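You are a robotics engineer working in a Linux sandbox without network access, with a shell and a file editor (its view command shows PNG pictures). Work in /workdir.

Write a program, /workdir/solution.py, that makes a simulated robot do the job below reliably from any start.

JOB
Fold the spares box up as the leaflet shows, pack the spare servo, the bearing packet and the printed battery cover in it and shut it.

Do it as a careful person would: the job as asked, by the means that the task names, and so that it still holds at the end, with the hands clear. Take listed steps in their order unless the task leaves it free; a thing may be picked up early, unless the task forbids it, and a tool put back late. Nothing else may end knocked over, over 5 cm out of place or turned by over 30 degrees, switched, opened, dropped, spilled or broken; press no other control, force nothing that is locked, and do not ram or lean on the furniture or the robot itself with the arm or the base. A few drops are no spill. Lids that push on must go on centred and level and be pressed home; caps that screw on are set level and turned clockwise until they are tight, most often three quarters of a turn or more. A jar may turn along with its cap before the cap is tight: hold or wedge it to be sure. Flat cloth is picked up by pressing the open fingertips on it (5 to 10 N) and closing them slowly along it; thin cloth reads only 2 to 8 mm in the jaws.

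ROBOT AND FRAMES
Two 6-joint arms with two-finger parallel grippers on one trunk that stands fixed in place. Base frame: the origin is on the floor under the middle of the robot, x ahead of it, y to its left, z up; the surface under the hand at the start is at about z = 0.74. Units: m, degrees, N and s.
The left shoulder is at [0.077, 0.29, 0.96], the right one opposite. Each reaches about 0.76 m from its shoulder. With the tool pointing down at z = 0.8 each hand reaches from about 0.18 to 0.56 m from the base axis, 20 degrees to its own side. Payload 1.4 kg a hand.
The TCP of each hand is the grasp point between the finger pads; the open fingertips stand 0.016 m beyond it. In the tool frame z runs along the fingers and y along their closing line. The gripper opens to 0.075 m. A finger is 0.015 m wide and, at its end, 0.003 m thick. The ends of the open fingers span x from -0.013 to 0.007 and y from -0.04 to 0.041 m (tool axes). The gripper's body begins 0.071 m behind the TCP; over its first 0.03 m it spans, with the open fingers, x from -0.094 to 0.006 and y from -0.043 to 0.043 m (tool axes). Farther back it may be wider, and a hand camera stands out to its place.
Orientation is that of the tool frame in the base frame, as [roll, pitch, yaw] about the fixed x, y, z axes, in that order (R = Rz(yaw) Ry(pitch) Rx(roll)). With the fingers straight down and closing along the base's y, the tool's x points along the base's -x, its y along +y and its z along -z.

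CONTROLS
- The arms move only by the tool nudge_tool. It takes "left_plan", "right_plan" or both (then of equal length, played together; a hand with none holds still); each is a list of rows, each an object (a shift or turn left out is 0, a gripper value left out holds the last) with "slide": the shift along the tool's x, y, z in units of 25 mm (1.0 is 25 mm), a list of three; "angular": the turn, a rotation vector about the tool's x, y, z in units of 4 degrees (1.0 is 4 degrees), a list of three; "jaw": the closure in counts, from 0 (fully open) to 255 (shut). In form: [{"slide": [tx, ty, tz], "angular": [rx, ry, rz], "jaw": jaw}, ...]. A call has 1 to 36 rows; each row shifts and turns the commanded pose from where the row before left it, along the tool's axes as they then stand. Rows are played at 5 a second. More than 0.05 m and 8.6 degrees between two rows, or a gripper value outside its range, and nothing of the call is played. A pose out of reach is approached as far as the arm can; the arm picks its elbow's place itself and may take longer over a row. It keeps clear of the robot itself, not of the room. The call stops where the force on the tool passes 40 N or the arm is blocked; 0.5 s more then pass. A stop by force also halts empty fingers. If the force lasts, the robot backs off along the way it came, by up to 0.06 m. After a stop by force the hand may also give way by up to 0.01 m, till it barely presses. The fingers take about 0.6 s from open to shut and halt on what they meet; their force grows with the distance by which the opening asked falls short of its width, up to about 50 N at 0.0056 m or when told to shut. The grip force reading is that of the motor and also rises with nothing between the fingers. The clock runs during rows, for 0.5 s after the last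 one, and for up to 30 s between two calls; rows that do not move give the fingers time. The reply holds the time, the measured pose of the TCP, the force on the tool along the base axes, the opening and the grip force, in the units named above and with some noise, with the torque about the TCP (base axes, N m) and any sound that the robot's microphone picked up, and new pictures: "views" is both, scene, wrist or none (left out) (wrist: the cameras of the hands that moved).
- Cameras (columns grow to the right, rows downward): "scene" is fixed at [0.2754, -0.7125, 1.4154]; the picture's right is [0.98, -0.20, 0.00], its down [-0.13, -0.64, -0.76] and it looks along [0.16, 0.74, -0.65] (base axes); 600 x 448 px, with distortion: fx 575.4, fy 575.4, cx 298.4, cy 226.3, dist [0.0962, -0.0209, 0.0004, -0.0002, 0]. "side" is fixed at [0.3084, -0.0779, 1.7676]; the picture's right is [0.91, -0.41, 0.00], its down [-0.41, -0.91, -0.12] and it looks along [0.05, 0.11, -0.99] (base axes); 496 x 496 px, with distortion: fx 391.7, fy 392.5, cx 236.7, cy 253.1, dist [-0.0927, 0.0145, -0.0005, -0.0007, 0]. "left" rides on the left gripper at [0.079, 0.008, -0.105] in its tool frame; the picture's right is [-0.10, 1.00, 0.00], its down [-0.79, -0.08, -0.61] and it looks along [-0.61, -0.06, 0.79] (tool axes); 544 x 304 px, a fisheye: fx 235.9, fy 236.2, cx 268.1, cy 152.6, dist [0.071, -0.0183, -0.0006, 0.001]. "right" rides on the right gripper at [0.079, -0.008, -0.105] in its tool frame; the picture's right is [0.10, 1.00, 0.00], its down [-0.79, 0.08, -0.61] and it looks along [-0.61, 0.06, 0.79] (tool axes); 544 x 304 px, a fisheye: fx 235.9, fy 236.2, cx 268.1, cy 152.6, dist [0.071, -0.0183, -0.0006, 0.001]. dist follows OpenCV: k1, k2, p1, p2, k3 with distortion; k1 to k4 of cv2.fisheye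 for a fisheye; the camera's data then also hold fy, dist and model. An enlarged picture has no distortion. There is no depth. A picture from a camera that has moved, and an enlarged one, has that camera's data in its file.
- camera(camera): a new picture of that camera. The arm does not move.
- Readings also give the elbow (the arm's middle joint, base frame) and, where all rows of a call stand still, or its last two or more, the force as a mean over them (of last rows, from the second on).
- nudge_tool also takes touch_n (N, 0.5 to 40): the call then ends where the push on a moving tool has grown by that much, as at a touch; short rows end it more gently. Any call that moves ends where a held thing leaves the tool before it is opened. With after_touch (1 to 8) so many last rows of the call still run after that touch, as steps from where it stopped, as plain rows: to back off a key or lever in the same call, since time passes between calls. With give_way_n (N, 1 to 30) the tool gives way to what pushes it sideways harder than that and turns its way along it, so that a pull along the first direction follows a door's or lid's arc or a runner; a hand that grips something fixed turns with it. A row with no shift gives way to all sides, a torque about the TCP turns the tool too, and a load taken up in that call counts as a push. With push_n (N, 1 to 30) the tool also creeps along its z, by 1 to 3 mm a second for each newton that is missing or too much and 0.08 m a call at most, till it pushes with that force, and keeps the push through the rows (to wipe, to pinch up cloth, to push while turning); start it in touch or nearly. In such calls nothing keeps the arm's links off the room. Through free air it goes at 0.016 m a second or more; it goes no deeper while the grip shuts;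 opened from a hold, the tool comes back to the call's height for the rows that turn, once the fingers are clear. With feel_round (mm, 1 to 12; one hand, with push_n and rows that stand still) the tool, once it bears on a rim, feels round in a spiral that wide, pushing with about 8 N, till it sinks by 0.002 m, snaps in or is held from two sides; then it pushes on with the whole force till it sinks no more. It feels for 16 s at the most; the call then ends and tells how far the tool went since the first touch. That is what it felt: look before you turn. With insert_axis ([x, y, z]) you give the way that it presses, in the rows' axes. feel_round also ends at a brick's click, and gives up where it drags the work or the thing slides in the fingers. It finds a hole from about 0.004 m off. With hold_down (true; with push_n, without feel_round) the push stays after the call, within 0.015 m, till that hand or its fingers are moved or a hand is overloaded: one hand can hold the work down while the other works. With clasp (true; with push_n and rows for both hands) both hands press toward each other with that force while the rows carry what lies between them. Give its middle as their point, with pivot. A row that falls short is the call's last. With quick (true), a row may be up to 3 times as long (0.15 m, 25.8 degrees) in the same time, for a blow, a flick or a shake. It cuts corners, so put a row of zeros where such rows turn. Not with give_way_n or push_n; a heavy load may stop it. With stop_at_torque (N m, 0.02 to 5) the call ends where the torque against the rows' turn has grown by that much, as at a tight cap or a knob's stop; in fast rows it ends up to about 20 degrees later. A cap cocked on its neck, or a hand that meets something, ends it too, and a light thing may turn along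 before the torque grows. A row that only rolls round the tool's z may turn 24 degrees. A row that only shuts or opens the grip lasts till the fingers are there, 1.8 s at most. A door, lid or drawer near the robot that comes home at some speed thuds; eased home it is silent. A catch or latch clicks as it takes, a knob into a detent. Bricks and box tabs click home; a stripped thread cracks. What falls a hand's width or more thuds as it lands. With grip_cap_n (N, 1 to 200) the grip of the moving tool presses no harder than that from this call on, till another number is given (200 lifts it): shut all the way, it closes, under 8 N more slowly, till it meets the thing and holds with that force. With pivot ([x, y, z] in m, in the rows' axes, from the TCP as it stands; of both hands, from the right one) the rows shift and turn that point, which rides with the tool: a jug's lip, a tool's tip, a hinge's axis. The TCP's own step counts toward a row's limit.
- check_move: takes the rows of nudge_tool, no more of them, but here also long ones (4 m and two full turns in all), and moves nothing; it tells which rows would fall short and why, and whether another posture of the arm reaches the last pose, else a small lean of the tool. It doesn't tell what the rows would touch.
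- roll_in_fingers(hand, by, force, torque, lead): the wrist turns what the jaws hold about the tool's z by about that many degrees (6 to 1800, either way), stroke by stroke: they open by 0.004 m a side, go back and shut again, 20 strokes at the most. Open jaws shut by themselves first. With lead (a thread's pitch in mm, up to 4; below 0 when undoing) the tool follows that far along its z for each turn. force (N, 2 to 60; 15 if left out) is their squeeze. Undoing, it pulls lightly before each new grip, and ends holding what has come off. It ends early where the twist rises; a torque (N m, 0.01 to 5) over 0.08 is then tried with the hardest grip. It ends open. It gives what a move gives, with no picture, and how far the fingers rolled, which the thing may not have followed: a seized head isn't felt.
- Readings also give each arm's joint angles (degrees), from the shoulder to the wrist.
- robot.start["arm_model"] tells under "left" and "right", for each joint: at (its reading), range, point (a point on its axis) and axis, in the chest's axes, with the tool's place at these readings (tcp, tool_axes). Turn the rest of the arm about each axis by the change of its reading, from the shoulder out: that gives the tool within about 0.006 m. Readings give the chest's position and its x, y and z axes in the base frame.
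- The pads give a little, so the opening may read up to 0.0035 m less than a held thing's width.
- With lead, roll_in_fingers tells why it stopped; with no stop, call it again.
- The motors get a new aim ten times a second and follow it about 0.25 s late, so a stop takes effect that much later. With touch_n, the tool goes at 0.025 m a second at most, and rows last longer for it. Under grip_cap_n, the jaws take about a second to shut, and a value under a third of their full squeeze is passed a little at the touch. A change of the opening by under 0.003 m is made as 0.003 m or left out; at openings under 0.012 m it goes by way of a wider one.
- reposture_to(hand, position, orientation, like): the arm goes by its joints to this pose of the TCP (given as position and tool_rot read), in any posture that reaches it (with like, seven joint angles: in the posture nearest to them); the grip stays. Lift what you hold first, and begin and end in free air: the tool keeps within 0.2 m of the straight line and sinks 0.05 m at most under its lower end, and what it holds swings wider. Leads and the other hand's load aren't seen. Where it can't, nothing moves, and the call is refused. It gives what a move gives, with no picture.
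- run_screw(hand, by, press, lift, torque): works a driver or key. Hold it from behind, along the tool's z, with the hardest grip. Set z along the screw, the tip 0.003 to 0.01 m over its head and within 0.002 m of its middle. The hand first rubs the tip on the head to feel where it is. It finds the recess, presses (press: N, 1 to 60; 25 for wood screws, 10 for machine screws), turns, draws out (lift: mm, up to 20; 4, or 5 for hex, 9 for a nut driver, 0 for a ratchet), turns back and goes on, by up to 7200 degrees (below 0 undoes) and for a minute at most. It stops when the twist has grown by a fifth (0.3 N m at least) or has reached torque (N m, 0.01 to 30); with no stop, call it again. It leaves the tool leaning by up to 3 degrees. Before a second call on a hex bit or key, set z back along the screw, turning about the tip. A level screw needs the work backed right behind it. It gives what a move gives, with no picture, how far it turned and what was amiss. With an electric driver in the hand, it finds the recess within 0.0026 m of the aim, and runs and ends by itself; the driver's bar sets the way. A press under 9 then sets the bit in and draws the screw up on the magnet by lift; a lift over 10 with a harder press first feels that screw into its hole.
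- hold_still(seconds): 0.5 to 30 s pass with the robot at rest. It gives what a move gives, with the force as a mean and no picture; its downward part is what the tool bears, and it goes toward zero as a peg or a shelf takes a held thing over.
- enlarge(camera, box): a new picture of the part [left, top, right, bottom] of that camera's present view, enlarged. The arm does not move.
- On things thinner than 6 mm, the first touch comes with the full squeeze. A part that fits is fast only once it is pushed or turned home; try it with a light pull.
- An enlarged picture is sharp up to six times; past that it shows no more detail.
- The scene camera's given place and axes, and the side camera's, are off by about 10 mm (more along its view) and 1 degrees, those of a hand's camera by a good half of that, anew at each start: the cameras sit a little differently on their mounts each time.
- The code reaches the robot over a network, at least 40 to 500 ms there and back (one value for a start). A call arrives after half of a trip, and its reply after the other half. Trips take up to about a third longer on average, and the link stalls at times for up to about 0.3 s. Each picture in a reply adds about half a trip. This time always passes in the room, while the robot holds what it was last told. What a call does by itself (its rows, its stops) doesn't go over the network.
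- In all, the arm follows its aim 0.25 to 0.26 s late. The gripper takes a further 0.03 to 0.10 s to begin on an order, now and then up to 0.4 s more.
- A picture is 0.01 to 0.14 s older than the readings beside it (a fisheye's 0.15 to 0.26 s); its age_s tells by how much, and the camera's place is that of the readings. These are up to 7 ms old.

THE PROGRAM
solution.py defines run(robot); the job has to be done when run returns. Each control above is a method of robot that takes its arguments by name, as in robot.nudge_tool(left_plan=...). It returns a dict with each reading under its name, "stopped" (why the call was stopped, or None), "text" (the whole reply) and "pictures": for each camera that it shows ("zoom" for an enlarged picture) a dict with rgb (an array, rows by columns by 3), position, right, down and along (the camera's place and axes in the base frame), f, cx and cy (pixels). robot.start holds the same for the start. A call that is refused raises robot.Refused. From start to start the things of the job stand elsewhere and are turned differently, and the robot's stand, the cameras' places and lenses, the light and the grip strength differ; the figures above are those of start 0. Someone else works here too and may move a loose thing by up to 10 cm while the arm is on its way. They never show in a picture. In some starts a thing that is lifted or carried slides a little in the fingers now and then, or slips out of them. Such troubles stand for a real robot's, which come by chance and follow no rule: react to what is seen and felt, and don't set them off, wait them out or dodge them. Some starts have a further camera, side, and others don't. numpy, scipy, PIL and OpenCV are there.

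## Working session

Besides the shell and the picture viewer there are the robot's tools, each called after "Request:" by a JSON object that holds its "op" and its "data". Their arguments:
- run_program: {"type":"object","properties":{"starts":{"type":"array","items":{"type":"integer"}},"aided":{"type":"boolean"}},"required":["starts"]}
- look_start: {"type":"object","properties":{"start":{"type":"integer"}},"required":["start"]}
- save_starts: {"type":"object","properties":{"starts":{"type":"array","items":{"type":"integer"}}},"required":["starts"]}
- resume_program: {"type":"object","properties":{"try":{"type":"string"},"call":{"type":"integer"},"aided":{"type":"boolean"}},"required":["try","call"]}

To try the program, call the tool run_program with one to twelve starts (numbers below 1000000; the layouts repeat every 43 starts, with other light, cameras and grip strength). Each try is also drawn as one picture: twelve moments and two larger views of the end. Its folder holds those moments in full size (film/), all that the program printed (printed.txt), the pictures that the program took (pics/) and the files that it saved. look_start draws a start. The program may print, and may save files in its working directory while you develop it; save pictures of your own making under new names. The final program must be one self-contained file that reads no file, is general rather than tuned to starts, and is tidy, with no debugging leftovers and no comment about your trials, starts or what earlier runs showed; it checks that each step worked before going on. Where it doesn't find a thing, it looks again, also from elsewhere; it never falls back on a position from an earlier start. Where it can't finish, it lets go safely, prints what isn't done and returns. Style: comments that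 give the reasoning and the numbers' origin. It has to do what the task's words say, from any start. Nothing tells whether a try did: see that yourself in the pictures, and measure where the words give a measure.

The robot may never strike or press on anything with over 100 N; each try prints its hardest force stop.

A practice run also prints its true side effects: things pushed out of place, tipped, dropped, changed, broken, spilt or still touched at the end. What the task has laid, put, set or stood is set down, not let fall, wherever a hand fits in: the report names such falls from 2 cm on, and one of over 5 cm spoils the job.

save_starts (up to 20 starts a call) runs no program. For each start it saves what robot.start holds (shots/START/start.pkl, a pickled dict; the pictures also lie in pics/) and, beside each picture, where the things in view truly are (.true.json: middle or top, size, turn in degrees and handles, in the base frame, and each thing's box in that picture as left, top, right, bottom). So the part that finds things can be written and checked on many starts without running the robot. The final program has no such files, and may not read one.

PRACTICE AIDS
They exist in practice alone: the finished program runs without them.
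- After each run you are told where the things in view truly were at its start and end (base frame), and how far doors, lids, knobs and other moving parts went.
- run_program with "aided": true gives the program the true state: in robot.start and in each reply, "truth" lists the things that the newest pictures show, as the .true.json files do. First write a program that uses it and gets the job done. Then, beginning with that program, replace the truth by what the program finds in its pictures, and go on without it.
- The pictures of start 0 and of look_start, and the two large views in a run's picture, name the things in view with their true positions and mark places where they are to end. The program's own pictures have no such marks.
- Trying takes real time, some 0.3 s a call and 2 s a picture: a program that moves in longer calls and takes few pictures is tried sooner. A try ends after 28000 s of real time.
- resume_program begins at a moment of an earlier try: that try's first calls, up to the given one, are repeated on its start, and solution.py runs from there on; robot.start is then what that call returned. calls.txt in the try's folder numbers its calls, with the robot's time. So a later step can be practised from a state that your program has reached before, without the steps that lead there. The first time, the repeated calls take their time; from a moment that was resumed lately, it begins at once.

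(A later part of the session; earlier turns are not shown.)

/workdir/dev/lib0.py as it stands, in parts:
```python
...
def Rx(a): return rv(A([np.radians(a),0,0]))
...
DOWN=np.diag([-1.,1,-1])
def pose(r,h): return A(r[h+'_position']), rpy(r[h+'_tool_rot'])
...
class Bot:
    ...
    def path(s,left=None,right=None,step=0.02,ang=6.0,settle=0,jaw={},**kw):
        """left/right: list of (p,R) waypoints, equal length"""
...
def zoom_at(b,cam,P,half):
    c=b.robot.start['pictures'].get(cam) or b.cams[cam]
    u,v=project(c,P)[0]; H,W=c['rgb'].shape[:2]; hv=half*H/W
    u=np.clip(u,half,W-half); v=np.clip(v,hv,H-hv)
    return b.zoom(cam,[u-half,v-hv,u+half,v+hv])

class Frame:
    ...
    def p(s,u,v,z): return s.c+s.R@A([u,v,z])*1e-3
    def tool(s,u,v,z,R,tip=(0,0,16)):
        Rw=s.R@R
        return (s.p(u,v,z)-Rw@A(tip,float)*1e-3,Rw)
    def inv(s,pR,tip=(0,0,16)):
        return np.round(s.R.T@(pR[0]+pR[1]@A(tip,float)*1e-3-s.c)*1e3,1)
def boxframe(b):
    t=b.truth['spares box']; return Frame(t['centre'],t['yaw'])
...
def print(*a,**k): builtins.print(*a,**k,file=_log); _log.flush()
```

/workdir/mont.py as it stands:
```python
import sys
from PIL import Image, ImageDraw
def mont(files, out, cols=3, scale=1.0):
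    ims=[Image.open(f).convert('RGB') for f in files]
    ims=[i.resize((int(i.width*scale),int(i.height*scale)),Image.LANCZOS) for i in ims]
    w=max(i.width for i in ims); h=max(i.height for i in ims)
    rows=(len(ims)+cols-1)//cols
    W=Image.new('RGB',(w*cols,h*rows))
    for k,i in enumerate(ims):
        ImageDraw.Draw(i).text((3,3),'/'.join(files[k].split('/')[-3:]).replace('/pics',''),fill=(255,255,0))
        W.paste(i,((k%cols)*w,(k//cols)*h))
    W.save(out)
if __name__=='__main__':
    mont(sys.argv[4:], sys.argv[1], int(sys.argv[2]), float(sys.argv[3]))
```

```bash
cd /workdir; cat runs/011_start0/log.txt; python3 mont.py /tmp/a.png 2 1.3 runs/011_start0/pics/*_zoom.png
```

```text
tilt 3 pre 15 table [   3.6 -144.9    0.8] [0.8, 0.2, 4.9]
   [  -1.1 -141.8    1.4] [-1.1, -3.9, 2.1] 0.0
   [  -0.  -134.3   16.2] [0.1, -0.8, -2.0] 0.2
tilt 3 pre 15 table [   3.1 -146.     1. ] [-1.0, 0.1, 6.0]
   [  -0.6 -142.1    1.1] [-1.5, -5.5, 3.1] 0.2
   [  -0.3 -134.7   16.6] [-0.6, -0.4, -1.1] 1.3
tilt 3 pre 15 table [   2.4 -147.9    1. ] [-0.3, -0.3, 4.9]
   [  -0.3 -141.5    1.2] [-1.5, -4.5, 2.6] 1.1
   [  -0.5 -137.1   15.1] [0.5, -0.2, -0.6] 0.9
tilt 0 pre 15 table [   0.8 -144.5    1.1] [0.0, 0.2, 5.8]
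   [  -0.6 -141.9    4.5] [-2.4, -5.1, 4.3] 3.7
   [   1.2 -136.7   16.3] [-0.2, -0.2, -0.9] 0.6
tilt 0 pre 15 table [   4.5 -147.7    1.8] [-0.2, -1.3, 4.4]
   [   0.8 -135.1    3.7] [-3.1, -0.7, 1.4] 0.4
   [  -1.5 -133.9   15.7] [0.0, 0.3, -0.8] 0.4
tilt -4 pre 15 table [  -0.1 -143.7    5.7] [-1.8, -0.7, 7.7]
   [  -2.  -134.     8.5] [-2.1, -1.8, 1.0] 0.4
   [  -3.  -132.5   18.5] [1.6, 0.5, -1.9] 0.4
tilt -4 pre 15 table [  -3.5 -145.7    6.9] [-0.2, -0.8, 8.9]
   [  -5.  -133.5    8.6] [-1.4, -0.6, 1.8] 0.4
   [  -3.  -130.8   22.2] [0.0, -1.1, -1.8] 0.4
tilt 3 pre 25 table [   3.  -145.9    0.9] [-0.4, 0.1, 6.8]
   [   0.3 -141.2    2.8] [-1.0, -6.2, 2.7] 1.4
   [  -1.9 -127.    15.2] [-0.3, -0.7, -1.4] 1.2
tilt 3 pre 25 table [   2.6 -147.1    0.7] [-0.4, -0.2, 5.5]
   [   0.7 -141.3    3.3] [-2.4, -6.8, 4.0] 2.9
   [  -3.8 -126.8   14.4] [1.1, -1.3, -2.6] 0.4
tilt 3 pre 10 table [   2.8 -146.7    0.9] [-0.1, 0.1, 5.6]
   [  -2.2 -142.2    1.2] [-3.8, -2.6, 0.9] 0.4
   [  -1.3 -136.2   32.6] [0.4, -0.1, -1.6] 1.0
tilt 3 pre 10 table [   2.9 -147.4    0.9] [0.4, -0.8, 5.0]
   [   0.9 -142.3    1.5] [-1.5, -3.6, 1.5] 1.2
   [   0.2 -139.4   32.8] [-0.6, -0.7, -1.4] 1.1
```

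View /tmp/a.png

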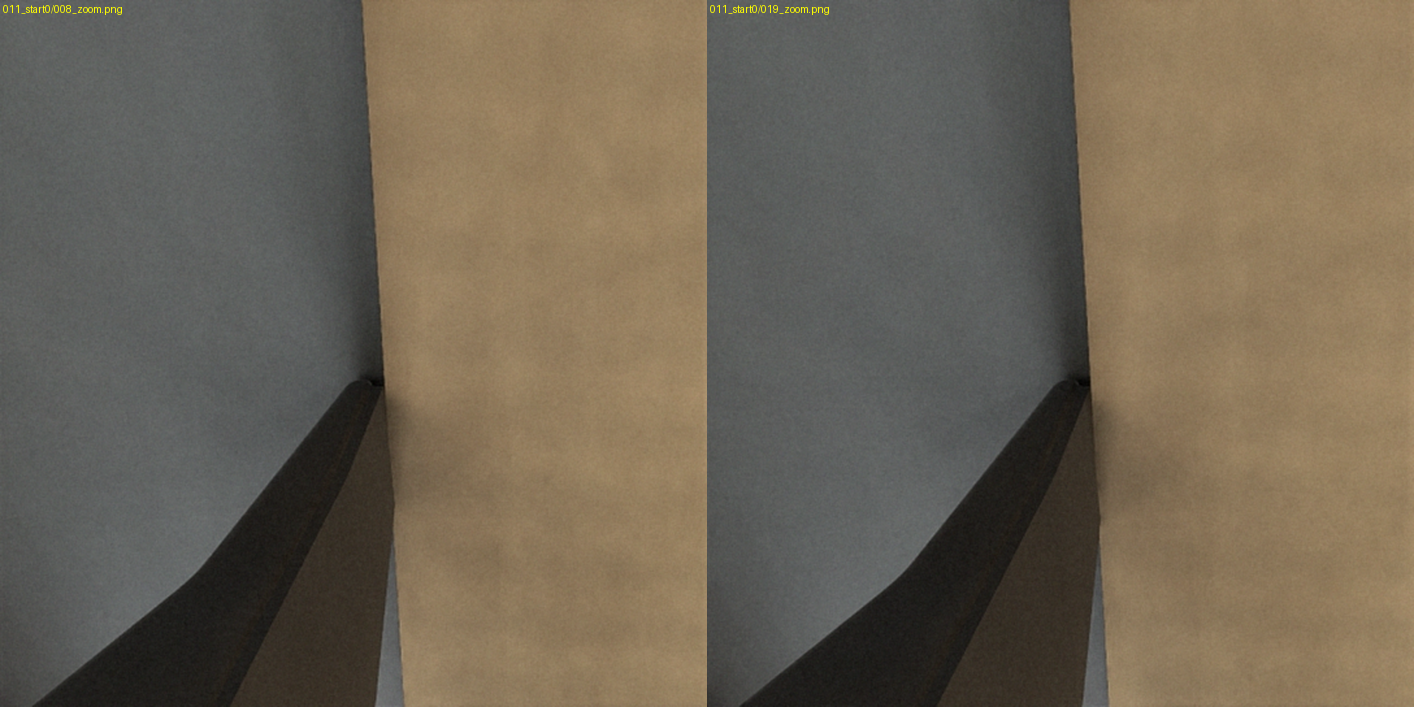

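```bash
cd /workdir; cat > dev/e9.py <<'EOF'
def run(robot):
    b=Bot(robot); F=boxframe(b)
    RL=Rx(-30)@DOWN   # points right, leans left
    def ang(): return b.truth['spares box right side']['now']
    tipO=(0,-37.5,16); tipI=(0,37.5,16)
    def rep(tag): print(tag,F.inv(pose(b.r,'right'),tipO),F.inv(pose(b.r,'right'),tipI),b.r['right_wrist_force'],ang(),b.truth['spares box']['centre'],b.truth['spares box']['tilt'])
    b.path(left=[F.tool(0,60,15,RL)],right=F.tool(0,-146,20,DOWN,tipO),jaw={'left':255},settle=2)
    b.path(left=F.tool(0,60,-25,RL),step=0.004,settle=2)
    F=boxframe(b)
    b.path(right=F.tool(0,-146,-7,Rx(2)@DOWN,tipO),step=0.004,settle=1); rep('landed')
    b.path(right=F.tool(0,-126,-4,Rx(2)@DOWN,tipO),step=0.004,settle=1); rep('pushed')
    for t in (-1,-4,-8):
        b.path(right=F.tool(0,-51,-4,Rx(t)@DOWN,tipI),step=0.004,ang=1,settle=1); rep(f'rock {t}')
    b.path(right=F.tool(0,-76,6,Rx(-8)@DOWN,tipI),step=0.01,settle=1); rep('back')
    RR=Rx(25)@DOWN
    b.path(right=F.tool(0,-152,12,RR,tipO),step=0.01,settle=1); rep('tilt')
    b.path(right=F.tool(0,-152,-2,RR,tipO),step=0.004,settle=1); rep('low')
    b.path(right=F.tool(0,-128,1,RR,tipO),step=0.004,settle=1); rep('under')
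    b.path(right=F.tool(0,-122,15,RR,tipO),step=0.004,settle=1); rep('up')
    zoom_at(b,'scene',F.p(0,-100,20),90)
    for v,z in ((-118,30),(-100,40),(-86,42),(-70,40),(-55,35),(-45,28)):
        b.path(right=F.tool(0,v,z,RR,tipO),step=0.008,settle=1); rep(f'push {v} {z}')
        b.path(right=F.tool(0,-135,z-5,RR,tipO),step=0.015,settle=1); rep('   released')
    robot.hold_still(seconds=20)
    zoom_at(b,'scene',F.p(0,-100,20),90); rep('later')
EOF
cat dev/lib0.py dev/e9.py > solution.py
```

```text
(no output)
```

Request:
{"op": "run_program", "data": {"starts": [0], "aided": true}}

```text
start 0: the program ran to its end; ended at 77 s after 27 calls; force stops 0; side effects: spares box is still touched; picture: runs/012_start0/film.png
truly, at the start (base frame, m): spares box middle [0.364, -0.033, 0.741], turned -106.0 degrees; spare servo middle [0.254, 0.191, 0.75], turned -93.0 degrees; spares box inside top [0.365, -0.034, 0.742], turned -106.0 degrees; bearing packet middle [0.397, 0.179, 0.749], turned -88.0 degrees; printed battery cover middle [0.354, -0.241, 0.749], turned -85.0 degrees; spares box left front ear middle [0.31, 0.1, 0.741], turned to -0.0 degrees (shut 90.0, open 0.0); spares box left side middle [0.395, 0.075, 0.741], turned to -0.0 degrees (shut 90.0, open 0.0); spares box right side middle [0.332, -0.142, 0.741], turned to -0.0 degrees (shut 90.0, open 0.0); spares box right front ear middle [0.247, -0.117, 0.741], turned to -0.0 degrees (shut 90.0, open 0.0); spares box front wall middle [0.278, -0.009, 0.741], turned to -0.0 degrees (shut 90.0, open 0.0); spares box wall top middle [0.25, 0.0, 0.741], turned to -0.0 degrees (shut 90.0, open 0.0); spares box inner wall middle [0.222, 0.008, 0.741], turned to -0.0 degrees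 (shut 90.0, open 0.0); spares box right back ear middle [0.417, -0.166, 0.741], turned to 0.0 degrees (shut 90.0, open 0.0); spares box left back ear middle [0.48, 0.05, 0.741], turned to 0.0 degrees (shut 90.0, open 0.0); spares box back wall middle [0.449, -0.058, 0.741], turned to -0.0 degrees (shut 90.0, open 0.0); orange plug middle [0.295, -0.312, 0.746], turned -90.0 degrees
truly, at the end (base frame, m): spares box middle [0.364, -0.037, 0.741], turned -106.0 degrees; spare servo middle [0.254, 0.191, 0.75], turned -93.0 degrees; spares box inside top [0.365, -0.037, 0.742], turned -106.0 degrees; bearing packet middle [0.397, 0.179, 0.749], turned -88.0 degrees; printed battery cover middle [0.354, -0.241, 0.749], turned -85.0 degrees; spares box left side middle [0.396, 0.072, 0.741], turned to 0.1 degrees (shut 90.0, open 0.0); spares box right side middle [0.333, -0.145, 0.741], turned to 0.1 degrees (shut 90.0, open 0.0); spares box right front ear middle [0.247, -0.12, 0.741], turned to -0.0 degrees (shut 90.0, open 0.0); spares box left back ear middle [0.481, 0.047, 0.741], turned to 0.0 degrees (shut 90.0, open 0.0); spares box left front ear middle [0.31, 0.096, 0.741], turned to 0.0 degrees (shut 90.0, open 0.0); spares box right back ear middle [0.418, -0.17, 0.741], turned to 0.0 degrees (shut 90.0, open 0.0); spares box front wall middle [0.279, -0.012, 0.741], turned to 0.0 degrees (shut 90.0, open 0.0); spares box back wall middle [0.45, -0.062, 0.741], turned to 0.0 degrees (shut 90.0, open 0.0); spares box wall top middle [0.25, -0.004, 0.741], turned to -0.0 degrees (shut 90.0, open 0.0); spares box inner wall middle [0.223, 0.004, 0.741], turned to -0.0 degrees (shut 90.0, open 0.0); spares box left lid wing middle [0.564, 0.012, 0.741],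 turned to 0.0 degrees (shut 90.0, open 0.0)
truly, parts that move: spares box left front ear turns from 90 (shut) to 0 (open) degrees: -0 at the start, -0 to -0 on the way, 0 at the end; spares box left side turns from 90 (shut) to 0 (open) degrees: -0 at the start, -0 to 0.1 on the way, 0.1 at the end; spares box right side turns from 90 (shut) to 0 (open) degrees: -0 at the start, -0 to 0.4 on the way, 0.1 at the end; spares box right front ear turns from 90 (shut) to 0 (open) degrees: -0 at the start, -0 to -0 on the way, -0 at the end; spares box front wall turns from 90 (shut) to 0 (open) degrees: -0 at the start, -0 to -0 on the way, 0 at the end; spares box wall top turns from 90 (shut) to 0 (open) degrees: -0 at the start, -0 to -0 on the way, -0 at the end; spares box inner wall turns from 90 (shut) to 0 (open) degrees: -0 at the start, -0 to -0 on the way, -0 at the end; spares box right back ear turns from 90 (shut) to 0 (open) degrees: 0 at the start, 0 to 0 on the way, 0 at the end
```

```bash
cd /workdir; cat runs/012_start0/log.txt; python3 mont.py /tmp/a.png 2 1 runs/012_start0/pics/*_zoom.png
```

```text
landed [   2.6 -145.1    0.8] [  2.5 -70.1   2.6] [0.4, 0.4, 6.1] 0.0 [0.364, -0.034, 0.741] 0
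pushed [   0.8 -141.6    1.6] [  0.6 -66.6   1.4] [-1.6, -5.8, 4.0] 0.3 [0.364, -0.034, 0.741] 0
rock -1 [  -0.7 -132.9    4.5] [ -1.4 -58.    1.9] [-0.9, -1.1, 1.5] 0.4 [0.364, -0.034, 0.741] 0
rock -4 [  -1.7 -131.     7.9] [ -1.8 -56.3   2.2] [-1.5, -1.0, 2.0] 0.4 [0.364, -0.034, 0.741] 0
rock -8 [  -1.  -130.7   13.1] [ -1.5 -56.4   2.4] [-3.6, -3.9, 4.7] 0.4 [0.364, -0.034, 0.741] 0
back [  -1.6 -145.3   12.4] [ -1.2 -70.9   2.7] [1.5, 2.1, -1.4] 0.4 [0.364, -0.035, 0.741] 0
tilt [  -2.9 -155.     8.7] [ -2.1 -86.4  38.8] [1.0, 0.0, -0.9] 0.4 [0.364, -0.035, 0.741] 0
low [   1.8 -152.8    1. ] [  1.9 -84.5  32. ] [0.4, -0.1, 0.3] 0.4 [0.364, -0.035, 0.741] 0
under [  -3.4 -140.9    0.6] [ -2.9 -71.9  30. ] [-2.4, -4.7, 2.4] 0.4 [0.364, -0.035, 0.741] 0
up [  -3.  -130.9    7.1] [ -2.7 -61.9  36.4] [-0.2, 0.2, -0.1] 0.1 [0.364, -0.035, 0.741] 0
push -118 30 [  -1.  -125.1   21.9] [ -0.8 -56.3  52. ] [0.2, -0.2, -1.8] 0.1 [0.364, -0.036, 0.741] 0
   released [  -1.3 -138.3   20.1] [ -0.8 -69.7  50.4] [1.9, 0.9, -0.3] 0.1 [0.364, -0.036, 0.741] 0
push -100 40 [  -2.5 -102.1   35.7] [ -2.5 -34.2  67.6] [-2.0, -0.9, -0.8] 0.1 [0.364, -0.036, 0.741] 0
   released [   0.3 -136.    30. ] [  0.7 -67.6  60.6] [2.1, 0.5, -0.5] 0.1 [0.364, -0.036, 0.741] 0
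push -86 42 [  0.7 -85.1  43.2] [  0.1 -17.5  75.8] [-1.4, -1.4, 0.7] 0.1 [0.364, -0.036, 0.741] 0
   released [   0.2 -135.1   32.6] [  0.6 -66.6  63.1] [1.0, 1.1, -0.6] 0.1 [0.364, -0.036, 0.741] 0
push -70 40 [ -1.3 -70.3  40.1] [-1.6 -2.6 72.4] [-1.3, -0.4, 0.6] 0.1 [0.364, -0.036, 0.741] 0
   released [  -1.9 -137.6   29.4] [ -1.3 -69.   59.5] [1.5, 0.2, -0.4] 0.1 [0.364, -0.036, 0.741] 0
push -55 35 [ -2.4 -54.5  36.6] [-2.7 13.2 68.9] [-2.5, -1.8, 0.2] 0.1 [0.364, -0.036, 0.741] 0
   released [  -1.4 -136.3   24.2] [ -0.7 -67.7  54.3] [1.5, 1.3, -0.2] 0.1 [0.364, -0.036, 0.741] 0
push -45 28 [ -1.6 -45.9  29.9] [-1.8 21.7 62.2] [-1.2, -1.3, -0.5] 0.1 [0.364, -0.036, 0.741] 0
   released [  -1.3 -137.1   18.8] [ -0.7 -68.5  49.1] [1.4, -0.1, -0.2] 0.1 [0.364, -0.036, 0.741] 0
later [  -1.3 -137.1   18.8] [ -0.7 -68.5  49.1] [1.4, -0.1, -0.2] 0.1 [0.364, -0.037, 0.741] 0
```

View /tmp/a.png

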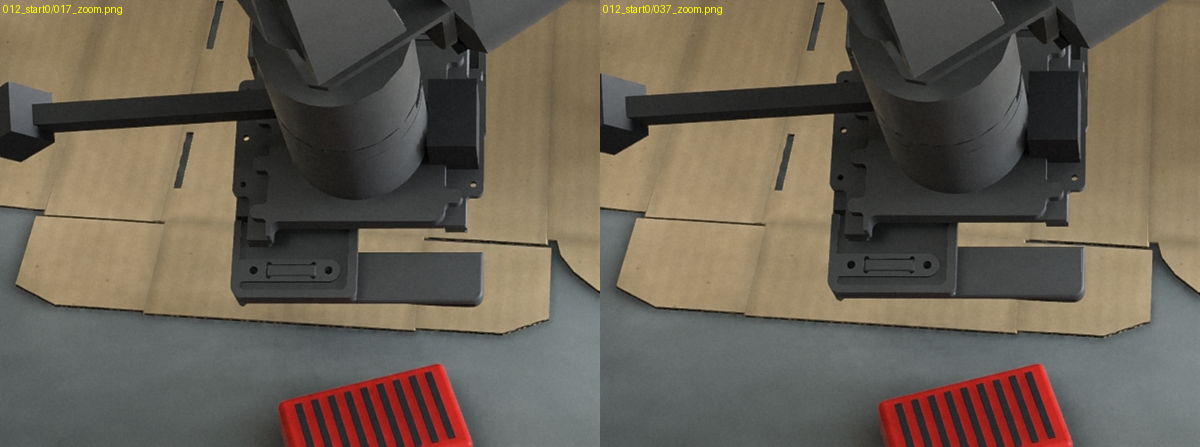

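```bash
cd /workdir; cat > dev/e10.py <<'EOF'
def J(w): return int(round(255*(1-w/75.)))
def run(robot):
    b=Bot(robot); F=boxframe(b)
    RL=Rx(-30)@DOWN   # points right, leans left
    def ang(): return b.truth['spares box right side']['now']
    tipO=(0,-37.5,16); tipI=(0,37.5,16)
    def rep(tag):
        w=b.r['right_gripper_width']*500
        print('  ',tag,F.inv(pose(b.r,'right'),(0,-w,16)),F.inv(pose(b.r,'right'),(0,w,16))[1:],round(2*w,1),b.r['right_wrist_force'],b.r['right_finger_force'],'ANG',ang())
    b.path(left=[F.tool(0,60,15,RL)],right=F.tool(0,-146,20,DOWN,tipO),jaw={'left':255},settle=2)
    b.path(left=F.tool(0,60,-25,RL),step=0.004,settle=2)
    def flat():
        b.path(right=[F.tool(0,-160,15,Rx(8)@DOWN,tipO),F.tool(0,-125,25,Rx(8)@DOWN,tipO)],jaw={'right':0},step=0.015)
        b.path(right=[F.tool(0,-125,8,Rx(8)@DOWN,tipO),F.tool(0,-125,-6,Rx(8)@DOWN,tipO),F.tool(0,-125,15,Rx(8)@DOWN,tipO)],step=0.005)
    for var in (1,2,3,1,2,3):
        F=boxframe(b); print('variant',var,ang())
        if var==1:
            b.path(right=[F.tool(0,-146,12,Rx(5)@DOWN,tipO),F.tool(0,-146,-7,Rx(5)@DOWN,tipO)],step=0.005,settle=1)
            b.path(right=F.tool(0,-126,-7,Rx(5)@DOWN,tipO),step=0.004,settle=1); rep('pushed')
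            b.path(right=F.tool(0,-126,-7,Rx(1)@DOWN,tipO),ang=1,settle=1); rep('both')
            b.path(right=F.tool(0,-126,-7,Rx(1)@DOWN,tipO),jaw={'right':J(71)},settle=4,grip_cap_n=6); rep('squeeze')
            for t in (-2,-5,-9):
                b.path(right=F.tool(0,-51,-7,Rx(t)@DOWN,tipI),ang=1,settle=1); rep(f'rock {t}')
        else:
            b.path(right=[F.tool(0,-145,12,Rx(0)@DOWN,tipO),F.tool(0,-145,-14,Rx(0)@DOWN,tipO)],step=0.005,settle=1); rep('landed')
            b.path(right=F.tool(0,-145,-14,Rx(0)@DOWN,tipO),jaw={'right':J(69 if var==2 else 60)},settle=5,grip_cap_n=200 if var==2 else 5); rep('squeeze')
            for k,t in enumerate((-2,-4,-6,-9)):
                b.path(right=F.tool(0,-70,-14,Rx(t)@DOWN,tipI),ang=1,settle=2,jaw={'right':J(66-3*k)} if var==2 else {}); rep(f'rock {t}')
        flat()
EOF
cat dev/lib0.py dev/e10.py > solution.py
```

```text
(no output)
```

Request:
{"op": "run_program", "data": {"starts": [0], "aided": true}}

```text
start 0: the program ran to its end; ended at 128 s after 52 calls; force stops 0; side effects: spares box is still touched; picture: runs/013_start0/film.png
truly, at the start (base frame, m): spares box middle [0.364, -0.033, 0.741], turned -106.0 degrees; spare servo middle [0.254, 0.191, 0.75], turned -93.0 degrees; spares box inside top [0.365, -0.034, 0.742], turned -106.0 degrees; bearing packet middle [0.397, 0.179, 0.749], turned -88.0 degrees; printed battery cover middle [0.354, -0.241, 0.749], turned -85.0 degrees; spares box left front ear middle [0.31, 0.1, 0.741], turned to -0.0 degrees (shut 90.0, open 0.0); spares box left side middle [0.395, 0.075, 0.741], turned to -0.0 degrees (shut 90.0, open 0.0); spares box right side middle [0.332, -0.142, 0.741], turned to -0.0 degrees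 (shut 90.0, open 0.0); spares box right front ear middle [0.247, -0.117, 0.741], turned to -0.0 degrees (shut 90.0, open 0.0); spares box front wall middle [0.278, -0.009, 0.741], turned to -0.0 degrees (shut 90.0, open 0.0); spares box wall top middle [0.25, 0.0, 0.741], turned to -0.0 degrees (shut 90.0, open 0.0); spares box inner wall middle [0.222, 0.008, 0.741], turned to -0.0 degrees (shut 90.0, open 0.0); spares box right back ear middle [0.417, -0.166, 0.741], turned to 0.0 degrees (shut 90.0, open 0.0); spares box left back ear middle [0.48, 0.05, 0.741], turned to 0.0 degrees (shut 90.0, open 0.0); spares box back wall middle [0.449, -0.058, 0.741], turned to -0.0 degrees (shut 90.0, open 0.0); orange plug middle [0.295, -0.312, 0.746], turned -90.0 degrees
truly, at the end (base frame, m): spares box middle [0.364, -0.037, 0.741], turned -106.0 degrees; spare servo middle [0.254, 0.191, 0.75], turned -93.0 degrees; spares box inside top [0.365, -0.038, 0.742], turned -106.0 degrees; bearing packet middle [0.397, 0.179, 0.749], turned -88.0 degrees; printed battery cover middle [0.354, -0.241, 0.749], turned -85.0 degrees; spares box right side middle [0.333, -0.146, 0.741], turned to -0.0 degrees (shut 90.0, open 0.0); spares box left side middle [0.396, 0.071, 0.741], turned to 0.1 degrees (shut 90.0, open 0.0); spares box right front ear middle [0.247, -0.121, 0.741], turned to 0.1 degrees (shut 90.0, open 0.0); spares box right back ear middle [0.418, -0.17, 0.741], turned to 0.1 degrees (shut 90.0, open 0.0); spares box left back ear middle [0.481, 0.046, 0.741], turned to 0.1 degrees (shut 90.0, open 0.0); spares box left front ear middle [0.31, 0.096, 0.741], turned to 0.0 degrees (shut 90.0, open 0.0); spares box front wall middle [0.279, -0.012, 0.741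], turned to 0.1 degrees (shut 90.0, open 0.0); spares box back wall middle [0.45, -0.062, 0.741], turned to 0.1 degrees (shut 90.0, open 0.0); spares box wall top middle [0.25, -0.004, 0.741], turned to -0.0 degrees (shut 90.0, open 0.0); spares box inner wall middle [0.223, 0.004, 0.741], turned to -0.0 degrees (shut 90.0, open 0.0); spares box left lid wing middle [0.564, 0.012, 0.741], turned to 0.0 degrees (shut 90.0, open 0.0)
truly, parts that move: spares box left front ear turns from 90 (shut) to 0 (open) degrees: -0 at the start, -0 to -0 on the way, 0 at the end; spares box left side turns from 90 (shut) to 0 (open) degrees: -0 at the start, -0 to 0.1 on the way, 0.1 at the end; spares box right side turns from 90 (shut) to 0 (open) degrees: -0 at the start, -0.1 to 6.9 on the way, -0 at the end; spares box right front ear turns from 90 (shut) to 0 (open) degrees: -0 at the start, -0 to 0.1 on the way, 0.1 at the end; spares box front wall turns from 90 (shut) to 0 (open) degrees: -0 at the start, -0 to 0.1 on the way, 0.1 at the end; spares box wall top turns from 90 (shut) to 0 (open) degrees: -0 at the start, -0 to -0 on the way, -0 at the end; spares box inner wall turns from 90 (shut) to 0 (open) degrees: -0 at the start, -0 to -0 on the way, -0 at the end; spares box right back ear turns from 90 (shut) to 0 (open) degrees: 0 at the start, 0 to 0.1 on the way, 0.1 at the end
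```

```bash
cd /workdir; cat runs/013_start0/log.txt
```

```text
variant 1 0.0
   pushed [   1.2 -142.5    0.9] [-67.7   3.5] 74.9 [-1.1, -4.7, 4.2] 0.1 ANG 0.0
   both [   0.7 -141.2    3.4] [-66.6   1.6] 74.6 [-2.2, -5.8, 8.3] 0.0 ANG 0.1
   squeeze [   0.4 -138.     2.8] [-66.6   1.4] 71.4 [-0.9, -3.9, 5.3] 0.3 ANG -0.0
   rock -2 [   0.4 -137.6    6.6] [-66.8   2.1] 71.0 [-1.8, -4.9, 5.4] 0.1 ANG 0.0
   rock -5 [   0.7 -137.4   11. ] [-66.9   2.5] 71.0 [-1.9, -5.0, 6.7] 0.0 ANG 0.0
   rock -9 [   1.2 -137.    16.5] [-67.3   2.9] 71.0 [-1.8, -5.0, 6.0] 0.0 ANG 0.0
variant 2 -0.0
   landed [  -1.5 -145.3    1.1] [-70.4   1.3] 74.9 [-1.5, 0.0, 8.7] 0.0 ANG -0.0
   squeeze [  -1.5 -143.3    1. ] [-73.5   1. ] 69.8 [-2.2, -2.2, 8.5] 4.0 ANG 0.0
   rock -2 [  -1.5 -143.1    2.1] [-75.9   1.1] 67.2 [-1.3, -4.1, 10.3] 6.8 ANG 0.9
   rock -4 [  -1.2 -143.     5.6] [-78.9   1.5] 64.3 [-1.4, -4.8, 9.5] 6.1 ANG 4.4
   rock -6 [  -1.1 -142.8    8.3] [-81.7   2. ] 61.4 [-2.4, -3.7, 8.5] 5.9 ANG 6.9
   rock -9 [  -0.7 -140.9   11.6] [-84.3   2.4] 57.3 [-1.3, -3.1, 9.2] 0.0 ANG 0.0
variant 3 -0.0
   landed [   0.7 -143.6    0.7] [-68.7   1.5] 74.9 [-1.3, -1.2, 7.7] 0.2 ANG -0.0
   squeeze [   0.5 -142.5    1. ] [-74.7   1. ] 67.8 [-0.7, -1.8, 10.6] 6.1 ANG 0.0
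   rock -2 [   0.5 -142.4    2.5] [-74.7   1.1] 67.8 [-2.1, -3.8, 8.8] 5.7 ANG 1.2
   rock -4 [   0.6 -135.8    4.3] [-75.7   1.4] 60.2 [-1.4, -3.6, 9.4] 0.0 ANG 1.2
   rock -6 [   1.2 -135.5    6.8] [-75.5   1.9] 60.2 [-2.0, -2.1, 7.2] 0.0 ANG 1.2
   rock -9 [   1.3 -135.5   10.6] [-75.9   2.3] 60.2 [-1.0, -2.6, 7.9] 0.0 ANG 1.2
variant 1 -0.0
   pushed [  -0.7 -139.     2.5] [-64.2   6.7] 74.9 [-2.0, -4.1, 6.2] 0.1 ANG -0.1
   both [  -0.4 -139.1    3. ] [-64.2   1.6] 74.9 [-1.9, -3.8, 5.3] 0.2 ANG -0.0
   squeeze [  -0.6 -136.8    3. ] [-65.8   1.6] 71.0 [-2.4, -2.4, 2.6] 0.2 ANG -0.0
   rock -2 [  -0.8 -136.4    6.6] [-65.9   1.9] 70.7 [-1.9, -4.3, 5.1] 0.1 ANG 0.0
   rock -5 [  -0.5 -136.5   10.3] [-66.2   2.3] 70.7 [-2.3, -4.5, 4.4] 0.0 ANG 0.0
   rock -9 [  -0.4 -134.4   16.1] [-64.9   3. ] 70.7 [-2.3, -2.8, 4.8] 0.0 ANG 0.0
variant 2 -0.0
   landed [   0.1 -143.7    0.9] [-69.1   1.7] 74.6 [-1.3, -0.9, 9.6] 0.0 ANG -0.0
   squeeze [  -0.3 -142.8    1.1] [-73.7   1.3] 69.1 [-0.7, -0.9, 8.4] 0.8 ANG -0.0
   rock -2 [   0.  -142.4    1.9] [-75.2   0.9] 67.2 [-2.1, -4.0, 8.0] 6.3 ANG 0.9
   rock -4 [   0.1 -141.     5.8] [-78.1   1.9] 63.0 [-1.6, -3.1, 7.6] 0.0 ANG 1.2
   rock -6 [   0.4 -137.9    7.4] [-78.7   1.7] 59.5 [-2.7, -3.4, 8.1] 0.1 ANG 1.2
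   rock -9 [   0.8 -135.    10.3] [-79.2   2.4] 56.3 [-1.8, -2.4, 6.4] 0.1 ANG 1.2
variant 3 -0.0
   landed [  -0.1 -143.4    1.1] [-68.5   1.5] 74.9 [-1.3, -2.0, 8.9] 0.0 ANG -0.0
   squeeze [   0.1 -141.9    1. ] [-74.1   1. ] 67.8 [-1.0, -3.3, 8.9] 5.0 ANG 0.1
   rock -2 [   0.  -142.1    2.5] [-74.3   1.2] 67.8 [-2.1, -3.8, 7.0] 5.2 ANG 0.7
   rock -4 [   0.3 -135.4    4. ] [-75.2   1.3] 60.2 [-2.4, -3.4, 7.8] 0.1 ANG 0.6
   rock -6 [   0.8 -135.3    6.6] [-75.3   1.9] 60.2 [-1.8, -2.1, 5.9] 0.1 ANG 0.6
   rock -9 [   1.2 -135.    10.6] [-75.4   2.3] 60.2 [-1.8, -2.6, 6.3] 0.1 ANG 0.6
```

```bash
cd /workdir; cat > dev/e11.py <<'EOF'
def J(w): return int(round(255*(1-w/75.)))
def run(robot):
    b=Bot(robot); F=boxframe(b)
    def ang(): return b.truth['spares box right side']['now']
    tipO=(0,-37.5,16); tipI=(0,37.5,16)
    def rep(tag):
        w=b.r['right_gripper_width']*500
        print('  ',tag,F.inv(pose(b.r,'right'),(0,-w,16)),F.inv(pose(b.r,'right'),(0,w,16))[1:],round(2*w,1),b.r['right_wrist_force'],b.r['right_finger_force'],'ANG',ang())
    b.path(right=F.tool(0,-146,20,DOWN,tipO),settle=2)
    for depth,cap in ((-28,10),(-28,10),(-28,10),(-18,5),(-18,5)):
        F=boxframe(b); print('depth',depth,'cap',cap,ang())
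        b.path(right=[F.tool(0,-144,12,Rx(0)@DOWN,tipO),F.tool(0,-144,depth,Rx(0)@DOWN,tipO)],step=0.005,settle=1,jaw={'right':0}); rep('landed')
        b.path(right=F.tool(0,-144,depth,Rx(0)@DOWN,tipO),jaw={'right':J(60)},settle=5,grip_cap_n=cap); rep('squeeze')
        for k,t in enumerate((-2,-4,-7,-10,-14,-18,-22,-26)):
            b.path(right=F.tool(0,-69,depth,Rx(t)@DOWN,tipI),ang=1,settle=1); rep(f'rock {t}')
            if b.r['right_finger_force']<1: break
        b.path(right=F.tool(0,-69,depth,Rx(t)@DOWN,tipI),jaw={'right':0},settle=3); rep('opened')
        b.path(right=F.tool(0,-75,12,Rx(t)@DOWN,tipI),settle=1)
        if ang()>5: break
EOF
cat dev/lib0.py dev/e11.py > solution.py
```

```text
(no output)
```

Request:
{"op": "run_program", "data": {"starts": [0], "aided": true}}

```text
start 0: the program ran to its end; ended at 82 s after 32 calls; force stops 0; side effects: none; picture: runs/014_start0/film.png
truly, at the start (base frame, m): spares box middle [0.364, -0.033, 0.741], turned -106.0 degrees; spare servo middle [0.254, 0.191, 0.75], turned -93.0 degrees; spares box inside top [0.365, -0.034, 0.742], turned -106.0 degrees; bearing packet middle [0.397, 0.179, 0.749], turned -88.0 degrees; printed battery cover middle [0.354, -0.241, 0.749], turned -85.0 degrees; spares box left front ear middle [0.31, 0.1, 0.741], turned to -0.0 degrees (shut 90.0, open 0.0); spares box left side middle [0.395, 0.075, 0.741], turned to -0.0 degrees (shut 90.0, open 0.0); spares box right side middle [0.332, -0.142, 0.741], turned to -0.0 degrees (shut 90.0, open 0.0); spares box right front ear middle [0.247, -0.117, 0.741], turned to -0.0 degrees (shut 90.0, open 0.0); spares box front wall middle [0.278, -0.009, 0.741], turned to -0.0 degrees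 (shut 90.0, open 0.0); spares box wall top middle [0.25, 0.0, 0.741], turned to -0.0 degrees (shut 90.0, open 0.0); spares box inner wall middle [0.222, 0.008, 0.741], turned to -0.0 degrees (shut 90.0, open 0.0); spares box right back ear middle [0.417, -0.166, 0.741], turned to 0.0 degrees (shut 90.0, open 0.0); spares box left back ear middle [0.48, 0.05, 0.741], turned to 0.0 degrees (shut 90.0, open 0.0); spares box back wall middle [0.449, -0.058, 0.741], turned to -0.0 degrees (shut 90.0, open 0.0); orange plug middle [0.295, -0.312, 0.746], turned -90.0 degrees
truly, at the end (base frame, m): spares box middle [0.364, -0.023, 0.741], turned -106.0 degrees; spare servo middle [0.254, 0.191, 0.75], turned -93.0 degrees; spares box inside top [0.365, -0.023, 0.742], turned -106.0 degrees; bearing packet middle [0.397, 0.179, 0.749], turned -88.0 degrees; printed battery cover middle [0.354, -0.241, 0.749], turned -85.0 degrees; spares box right side middle [0.333, -0.132, 0.741], turned to 0.6 degrees (shut 90.0, open 0.0); spares box right front ear middle [0.248, -0.107, 0.741], turned to 0.3 degrees (shut 90.0, open 0.0); spares box right back ear middle [0.419, -0.155, 0.741], turned to 0.2 degrees (shut 90.0, open 0.0); spares box front wall middle [0.278, 0.001, 0.741], turned to 0.0 degrees (shut 90.0, open 0.0); spares box back wall middle [0.45, -0.047, 0.741], turned to 0.0 degrees (shut 90.0, open 0.0); spares box wall top middle [0.25, 0.009, 0.741], turned to -0.0 degrees (shut 90.0, open 0.0); spares box right lid wing middle [0.507, -0.17, 0.741], turned to 0.2 degrees (shut 90.0, open 0.0); spares box inner wall middle [0.222, 0.017, 0.741], turned to -0.0 degrees (shut 90.0, open 0.0); orange plug middle [0.295, -0.312, 0.746], turned -90.0 degrees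; red plug middle [0.385, -0.312, 0.746], turned -90.0 degrees; spares box lid middle [0.532, -0.07, 0.741], turned to -0.0 degrees (shut 90.0, open 0.0)
truly, parts that move: spares box left front ear turns from 90 (shut) to 0 (open) degrees: -0 at the start, -0 to -0 on the way, -0 at the end; spares box left side turns from 90 (shut) to 0 (open) degrees: -0 at the start, -0 to -0 on the way, -0 at the end; spares box right side turns from 90 (shut) to 0 (open) degrees: -0 at the start, -0.2 to 7.3 on the way, 0.6 at the end; spares box right front ear turns from 90 (shut) to 0 (open) degrees: -0 at the start, -0 to 0.3 on the way, 0.3 at the end; spares box front wall turns from 90 (shut) to 0 (open) degrees: -0 at the start, -0 to 0.1 on the way, 0 at the end; spares box wall top turns from 90 (shut) to 0 (open) degrees: -0 at the start, -0 to -0 on the way, -0 at the end; spares box inner wall turns from 90 (shut) to 0 (open) degrees: -0 at the start, -0 to -0 on the way, -0 at the end; spares box right back ear turns from 90 (shut) to 0 (open) degrees: 0 at the start, 0 to 0.2 on the way, 0.2 at the end
```

```bash
cd /workdir; cat runs/014_start0/log.txt
```

```text
depth -28 cap 10 -0.0
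   landed [   0.4 -140.9    2.4] [-66.    2.6] 74.9 [-1.8, -0.3, 20.3] 0.1 ANG -0.2
   squeeze [  -0.2 -138.9    2.4] [-78.7   1.2] 60.2 [-1.0, -2.9, 19.4] 5.8 ANG -0.1
   rock -2 [   0.1 -137.6    2.9] [-79.1   1.1] 58.6 [-2.3, -4.3, 17.4] 0.0 ANG 0.0
   opened [  -0.1 -149.5    4.4] [-75.7   1. ] 73.9 [-2.3, -6.3, 19.1] 0.0 ANG 0.2
depth -28 cap 10 0.2
   landed [   4.8 -143.3    0.7] [-68.7   0.7] 74.6 [-2.0, -4.0, 19.0] 0.0 ANG 0.2
   squeeze [   4.8 -142.2    0.7] [-69.2   0.7] 73.0 [-1.8, -4.5, 18.6] 6.5 ANG 0.1
   rock -2 [   5.1 -142.6    1.6] [-69.6   0.6] 73.0 [-3.1, -5.1, 17.0] 6.8 ANG 0.7
   rock -4 [   5.  -132.7    3.2] [-70.3   1. ] 62.4 [-1.9, -4.9, 15.6] 0.1 ANG 0.1
   opened [   4.6 -141.8    4.1] [-67.6   0.7] 74.2 [-0.3, -5.3, 16.7] 0.0 ANG 0.2
depth -28 cap 10 0.2
   landed [   2.6 -143.1    1. ] [-68.2   0.8] 74.9 [-3.7, -3.5, 17.2] 0.6 ANG 0.0
   squeeze [   2.4 -142.4    0.9] [-70.1   0.9] 72.3 [-1.7, -2.0, 18.5] 5.8 ANG 0.0
   rock -2 [   2.6 -142.2    2. ] [-71.2   0.8] 71.0 [-2.7, -5.2, 16.8] 9.8 ANG 0.7
   rock -4 [   2.6 -142.1    4. ] [-71.2   1. ] 71.0 [-2.0, -5.7, 16.8] 9.9 ANG 2.7
   rock -7 [   3.3 -141.9    8.6] [-71.3   1.4] 71.0 [-3.0, -5.7, 16.8] 8.6 ANG 7.3
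   rock -10 [   3.3 -130.7   10.6] [-72.8   1.8] 58.6 [-3.0, -3.2, 16.3] 0.1 ANG 0.1
   opened [   3.6 -144.6   14.9] [-71.8   2.2] 73.9 [-0.7, -3.7, 16.9] 0.0 ANG 0.1
depth -18 cap 5 0.1
   landed [   3.7 -142.1    2.6] [-67.5   2.4] 74.6 [-0.8, -0.1, 11.0] 0.1 ANG -0.1
   squeeze [   2.7 -139.8    2.5] [-79.3   1.5] 60.5 [-0.5, -0.4, 11.5] 1.6 ANG -0.1
   rock -2 [   2.8 -138.7    3.1] [-78.9   1.3] 59.8 [-1.3, -3.3, 10.2] 0.0 ANG 0.0
   opened [   2.4 -148.5    4.3] [-74.4   1.1] 74.2 [-2.0, -4.8, 11.5] 0.2 ANG 0.1
depth -18 cap 5 0.1
   landed [   3.2 -143.5    1.1] [-68.9   0.9] 74.6 [-2.0, -3.0, 11.6] 0.0 ANG 0.1
   squeeze [   3.2 -142.9    1. ] [-69.9   1. ] 73.0 [-2.3, -1.6, 12.1] 7.4 ANG 0.1
   rock -2 [   3.3 -142.9    2.2] [-69.9   1. ] 73.0 [-1.3, -5.1, 9.7] 7.1 ANG 1.0
   rock -4 [   3.5 -142.9    4.3] [-69.9   1.1] 73.0 [-0.6, -4.6, 12.0] 6.2 ANG 2.9
   rock -7 [   4.3 -131.1    7.6] [-72.8   2.3] 58.6 [-0.5, -1.8, 7.9] 0.1 ANG 0.6
   opened [   3.8 -144.7   10.7] [-71.1   1.9] 74.2 [-0.7, -3.1, 12.3] 0.1 ANG 0.6
```

```bash
cd /workdir; cat > dev/e12.py <<'EOF'
def J(w): return int(round(255*(1-w/75.)))
def run(robot):
    b=Bot(robot); F=boxframe(b)
    def ang(): return b.truth['spares box right side']['now']
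    tipO=(0,-37.5,16); tipI=(0,37.5,16)
    def rep(tag):
        w=b.r['right_gripper_width']*500
        print('  ',tag,F.inv(pose(b.r,'right'),(0,-w,16)),F.inv(pose(b.r,'right'),(0,w,16))[1:],round(2*w,1),b.r['right_wrist_force'],b.r['right_finger_force'],'ANG',ang())
    b.path(right=F.tool(0,-146,20,DOWN,tipO),settle=2)
    depth=-22;cap=8
    for t,rate in ((-4,2),(-6,2),(-9,2),(-12,2),(-16,4),(-20,4),(-25,6),(-25,6)):
        F=boxframe(b); print('rock',t,'rate',rate,ang())
        b.path(right=[F.tool(0,-148,12,Rx(-0.5)@DOWN,tipO)],settle=1,jaw={'right':0})
        e=F.inv(pose(b.r,'right'),tipO)[1]+147
        b.path(right=[F.tool(0,-148-e,depth,Rx(-0.5)@DOWN,tipO)],step=0.005,settle=1); rep('landed')
        b.path(right=F.tool(0,-146-e,depth,Rx(-0.5)@DOWN,tipO),jaw={'right':J(56)},settle=6,grip_cap_n=cap); rep('squeeze')
        b.path(right=F.tool(0,-73-e,depth,Rx(t)@DOWN,tipI),ang=rate); rep(f'rock {t}')
        b.path(right=F.tool(0,-73-e,depth,Rx(t)@DOWN,tipI),jaw={'right':0},settle=3); rep('opened')
        b.path(right=F.tool(0,-78,12,Rx(t)@DOWN,tipI),settle=1)
        if ang()>6: break
EOF
cat dev/lib0.py dev/e12.py > solution.py
```

```text
(no output)
```

Request:
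{"op": "run_program", "data": {"starts": [0], "aided": true}}

```text
start 0: the program ran to its end; ended at 72 s after 37 calls; force stops 0; side effects: none; picture: runs/015_start0/film.png
truly, at the start (base frame, m): spares box middle [0.364, -0.033, 0.741], turned -106.0 degrees; spare servo middle [0.254, 0.191, 0.75], turned -93.0 degrees; spares box inside top [0.365, -0.034, 0.742], turned -106.0 degrees; bearing packet middle [0.397, 0.179, 0.749], turned -88.0 degrees; printed battery cover middle [0.354, -0.241, 0.749], turned -85.0 degrees; spares box left front ear middle [0.31, 0.1, 0.741], turned to -0.0 degrees (shut 90.0, open 0.0); spares box left side middle [0.395, 0.075, 0.741], turned to -0.0 degrees (shut 90.0, open 0.0); spares box right side middle [0.332, -0.142, 0.741], turned to -0.0 degrees (shut 90.0, open 0.0); spares box right front ear middle [0.247, -0.117, 0.741], turned to -0.0 degrees (shut 90.0, open 0.0); spares box front wall middle [0.278, -0.009, 0.741], turned to -0.0 degrees (shut 90.0, open 0.0); spares box wall top middle [0.25, 0.0, 0.741], turned to -0.0 degrees (shut 90.0, open 0.0); spares box inner wall middle [0.222, 0.008, 0.741], turned to -0.0 degrees (shut 90.0, open 0.0); spares box right back ear middle [0.417, -0.166, 0.741], turned to 0.0 degrees (shut 90.0, open 0.0); spares box left back ear middle [0.48, 0.05, 0.741], turned to 0.0 degrees (shut 90.0, open 0.0); spares box back wall middle [0.449, -0.058, 0.741], turned to -0.0 degrees (shut 90.0, open 0.0); orange plug middle [0.295, -0.312, 0.746], turned -90.0 degrees
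truly, at the end (base frame, m): spares box middle [0.357, -0.036, 0.741], turned -106.0 degrees; spare servo middle [0.254, 0.191, 0.75], turned -93.0 degrees; spares box inside top [0.358, -0.036, 0.742], turned -106.0 degrees; bearing packet middle [0.397, 0.179, 0.749], turned -88.0 degrees; printed battery cover middle [0.354, -0.241, 0.749], turned -85.0 degrees; spares box right side middle [0.326, -0.144, 0.745], turned to 8.2 degrees (shut 90.0, open 0.0); spares box right front ear middle [0.24, -0.12, 0.745], turned to 0.0 degrees (shut 90.0, open 0.0); spares box right back ear middle [0.411, -0.168, 0.745], turned to 0.2 degrees (shut 90.0, open 0.0); spares box front wall middle [0.271, -0.011, 0.741], turned to 0.0 degrees (shut 90.0, open 0.0); spares box back wall middle [0.442, -0.06, 0.741], turned to -0.0 degrees (shut 90.0, open 0.0); spares box wall top middle [0.242, -0.003, 0.741], turned to -0.0 degrees (shut 90.0, open 0.0); spares box inner wall middle [0.215, 0.004, 0.741], turned to -0.0 degrees (shut 90.0, open 0.0); orange plug middle [0.295, -0.312, 0.746], turned -90.0 degrees; spares box right lid wing middle [0.5, -0.183, 0.741], turned to 0.1 degrees (shut 90.0, open 0.0); red plug middle [0.385, -0.312, 0.746], turned -90.0 degrees; spares box lid middle [0.525, -0.083, 0.741], turned to 0.0 degrees (shut 90.0, open 0.0)
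truly, parts that move: spares box left front ear turns from 90 (shut) to 0 (open) degrees: -0 at the start, -0 to -0 on the way, -0 at the end; spares box left side turns from 90 (shut) to 0 (open) degrees: -0 at the start, -0 to -0 on the way, -0 at the end; spares box right side turns from 90 (shut) to 0 (open) degrees: -0 at the start, -0 to 27.8 on the way, 8.2 at the end; spares box right front ear turns from 90 (shut) to 0 (open) degrees: -0 at the start, -0 to -0 on the way, 0 at the end; spares box front wall turns from 90 (shut) to 0 (open) degrees: -0 at the start, -0 to 0.1 on the way, 0 at the end; spares box wall top turns from 90 (shut) to 0 (open) degrees: -0 at the start, -0 to -0 on the way, -0 at the end; spares box inner wall turns from 90 (shut) to 0 (open) degrees: -0 at the start, -0 to -0 on the way, -0 at the end; spares box right back ear turns from 90 (shut) to 0 (open) degrees: 0 at the start, 0 to 0.2 on the way, 0.2 at the end
```

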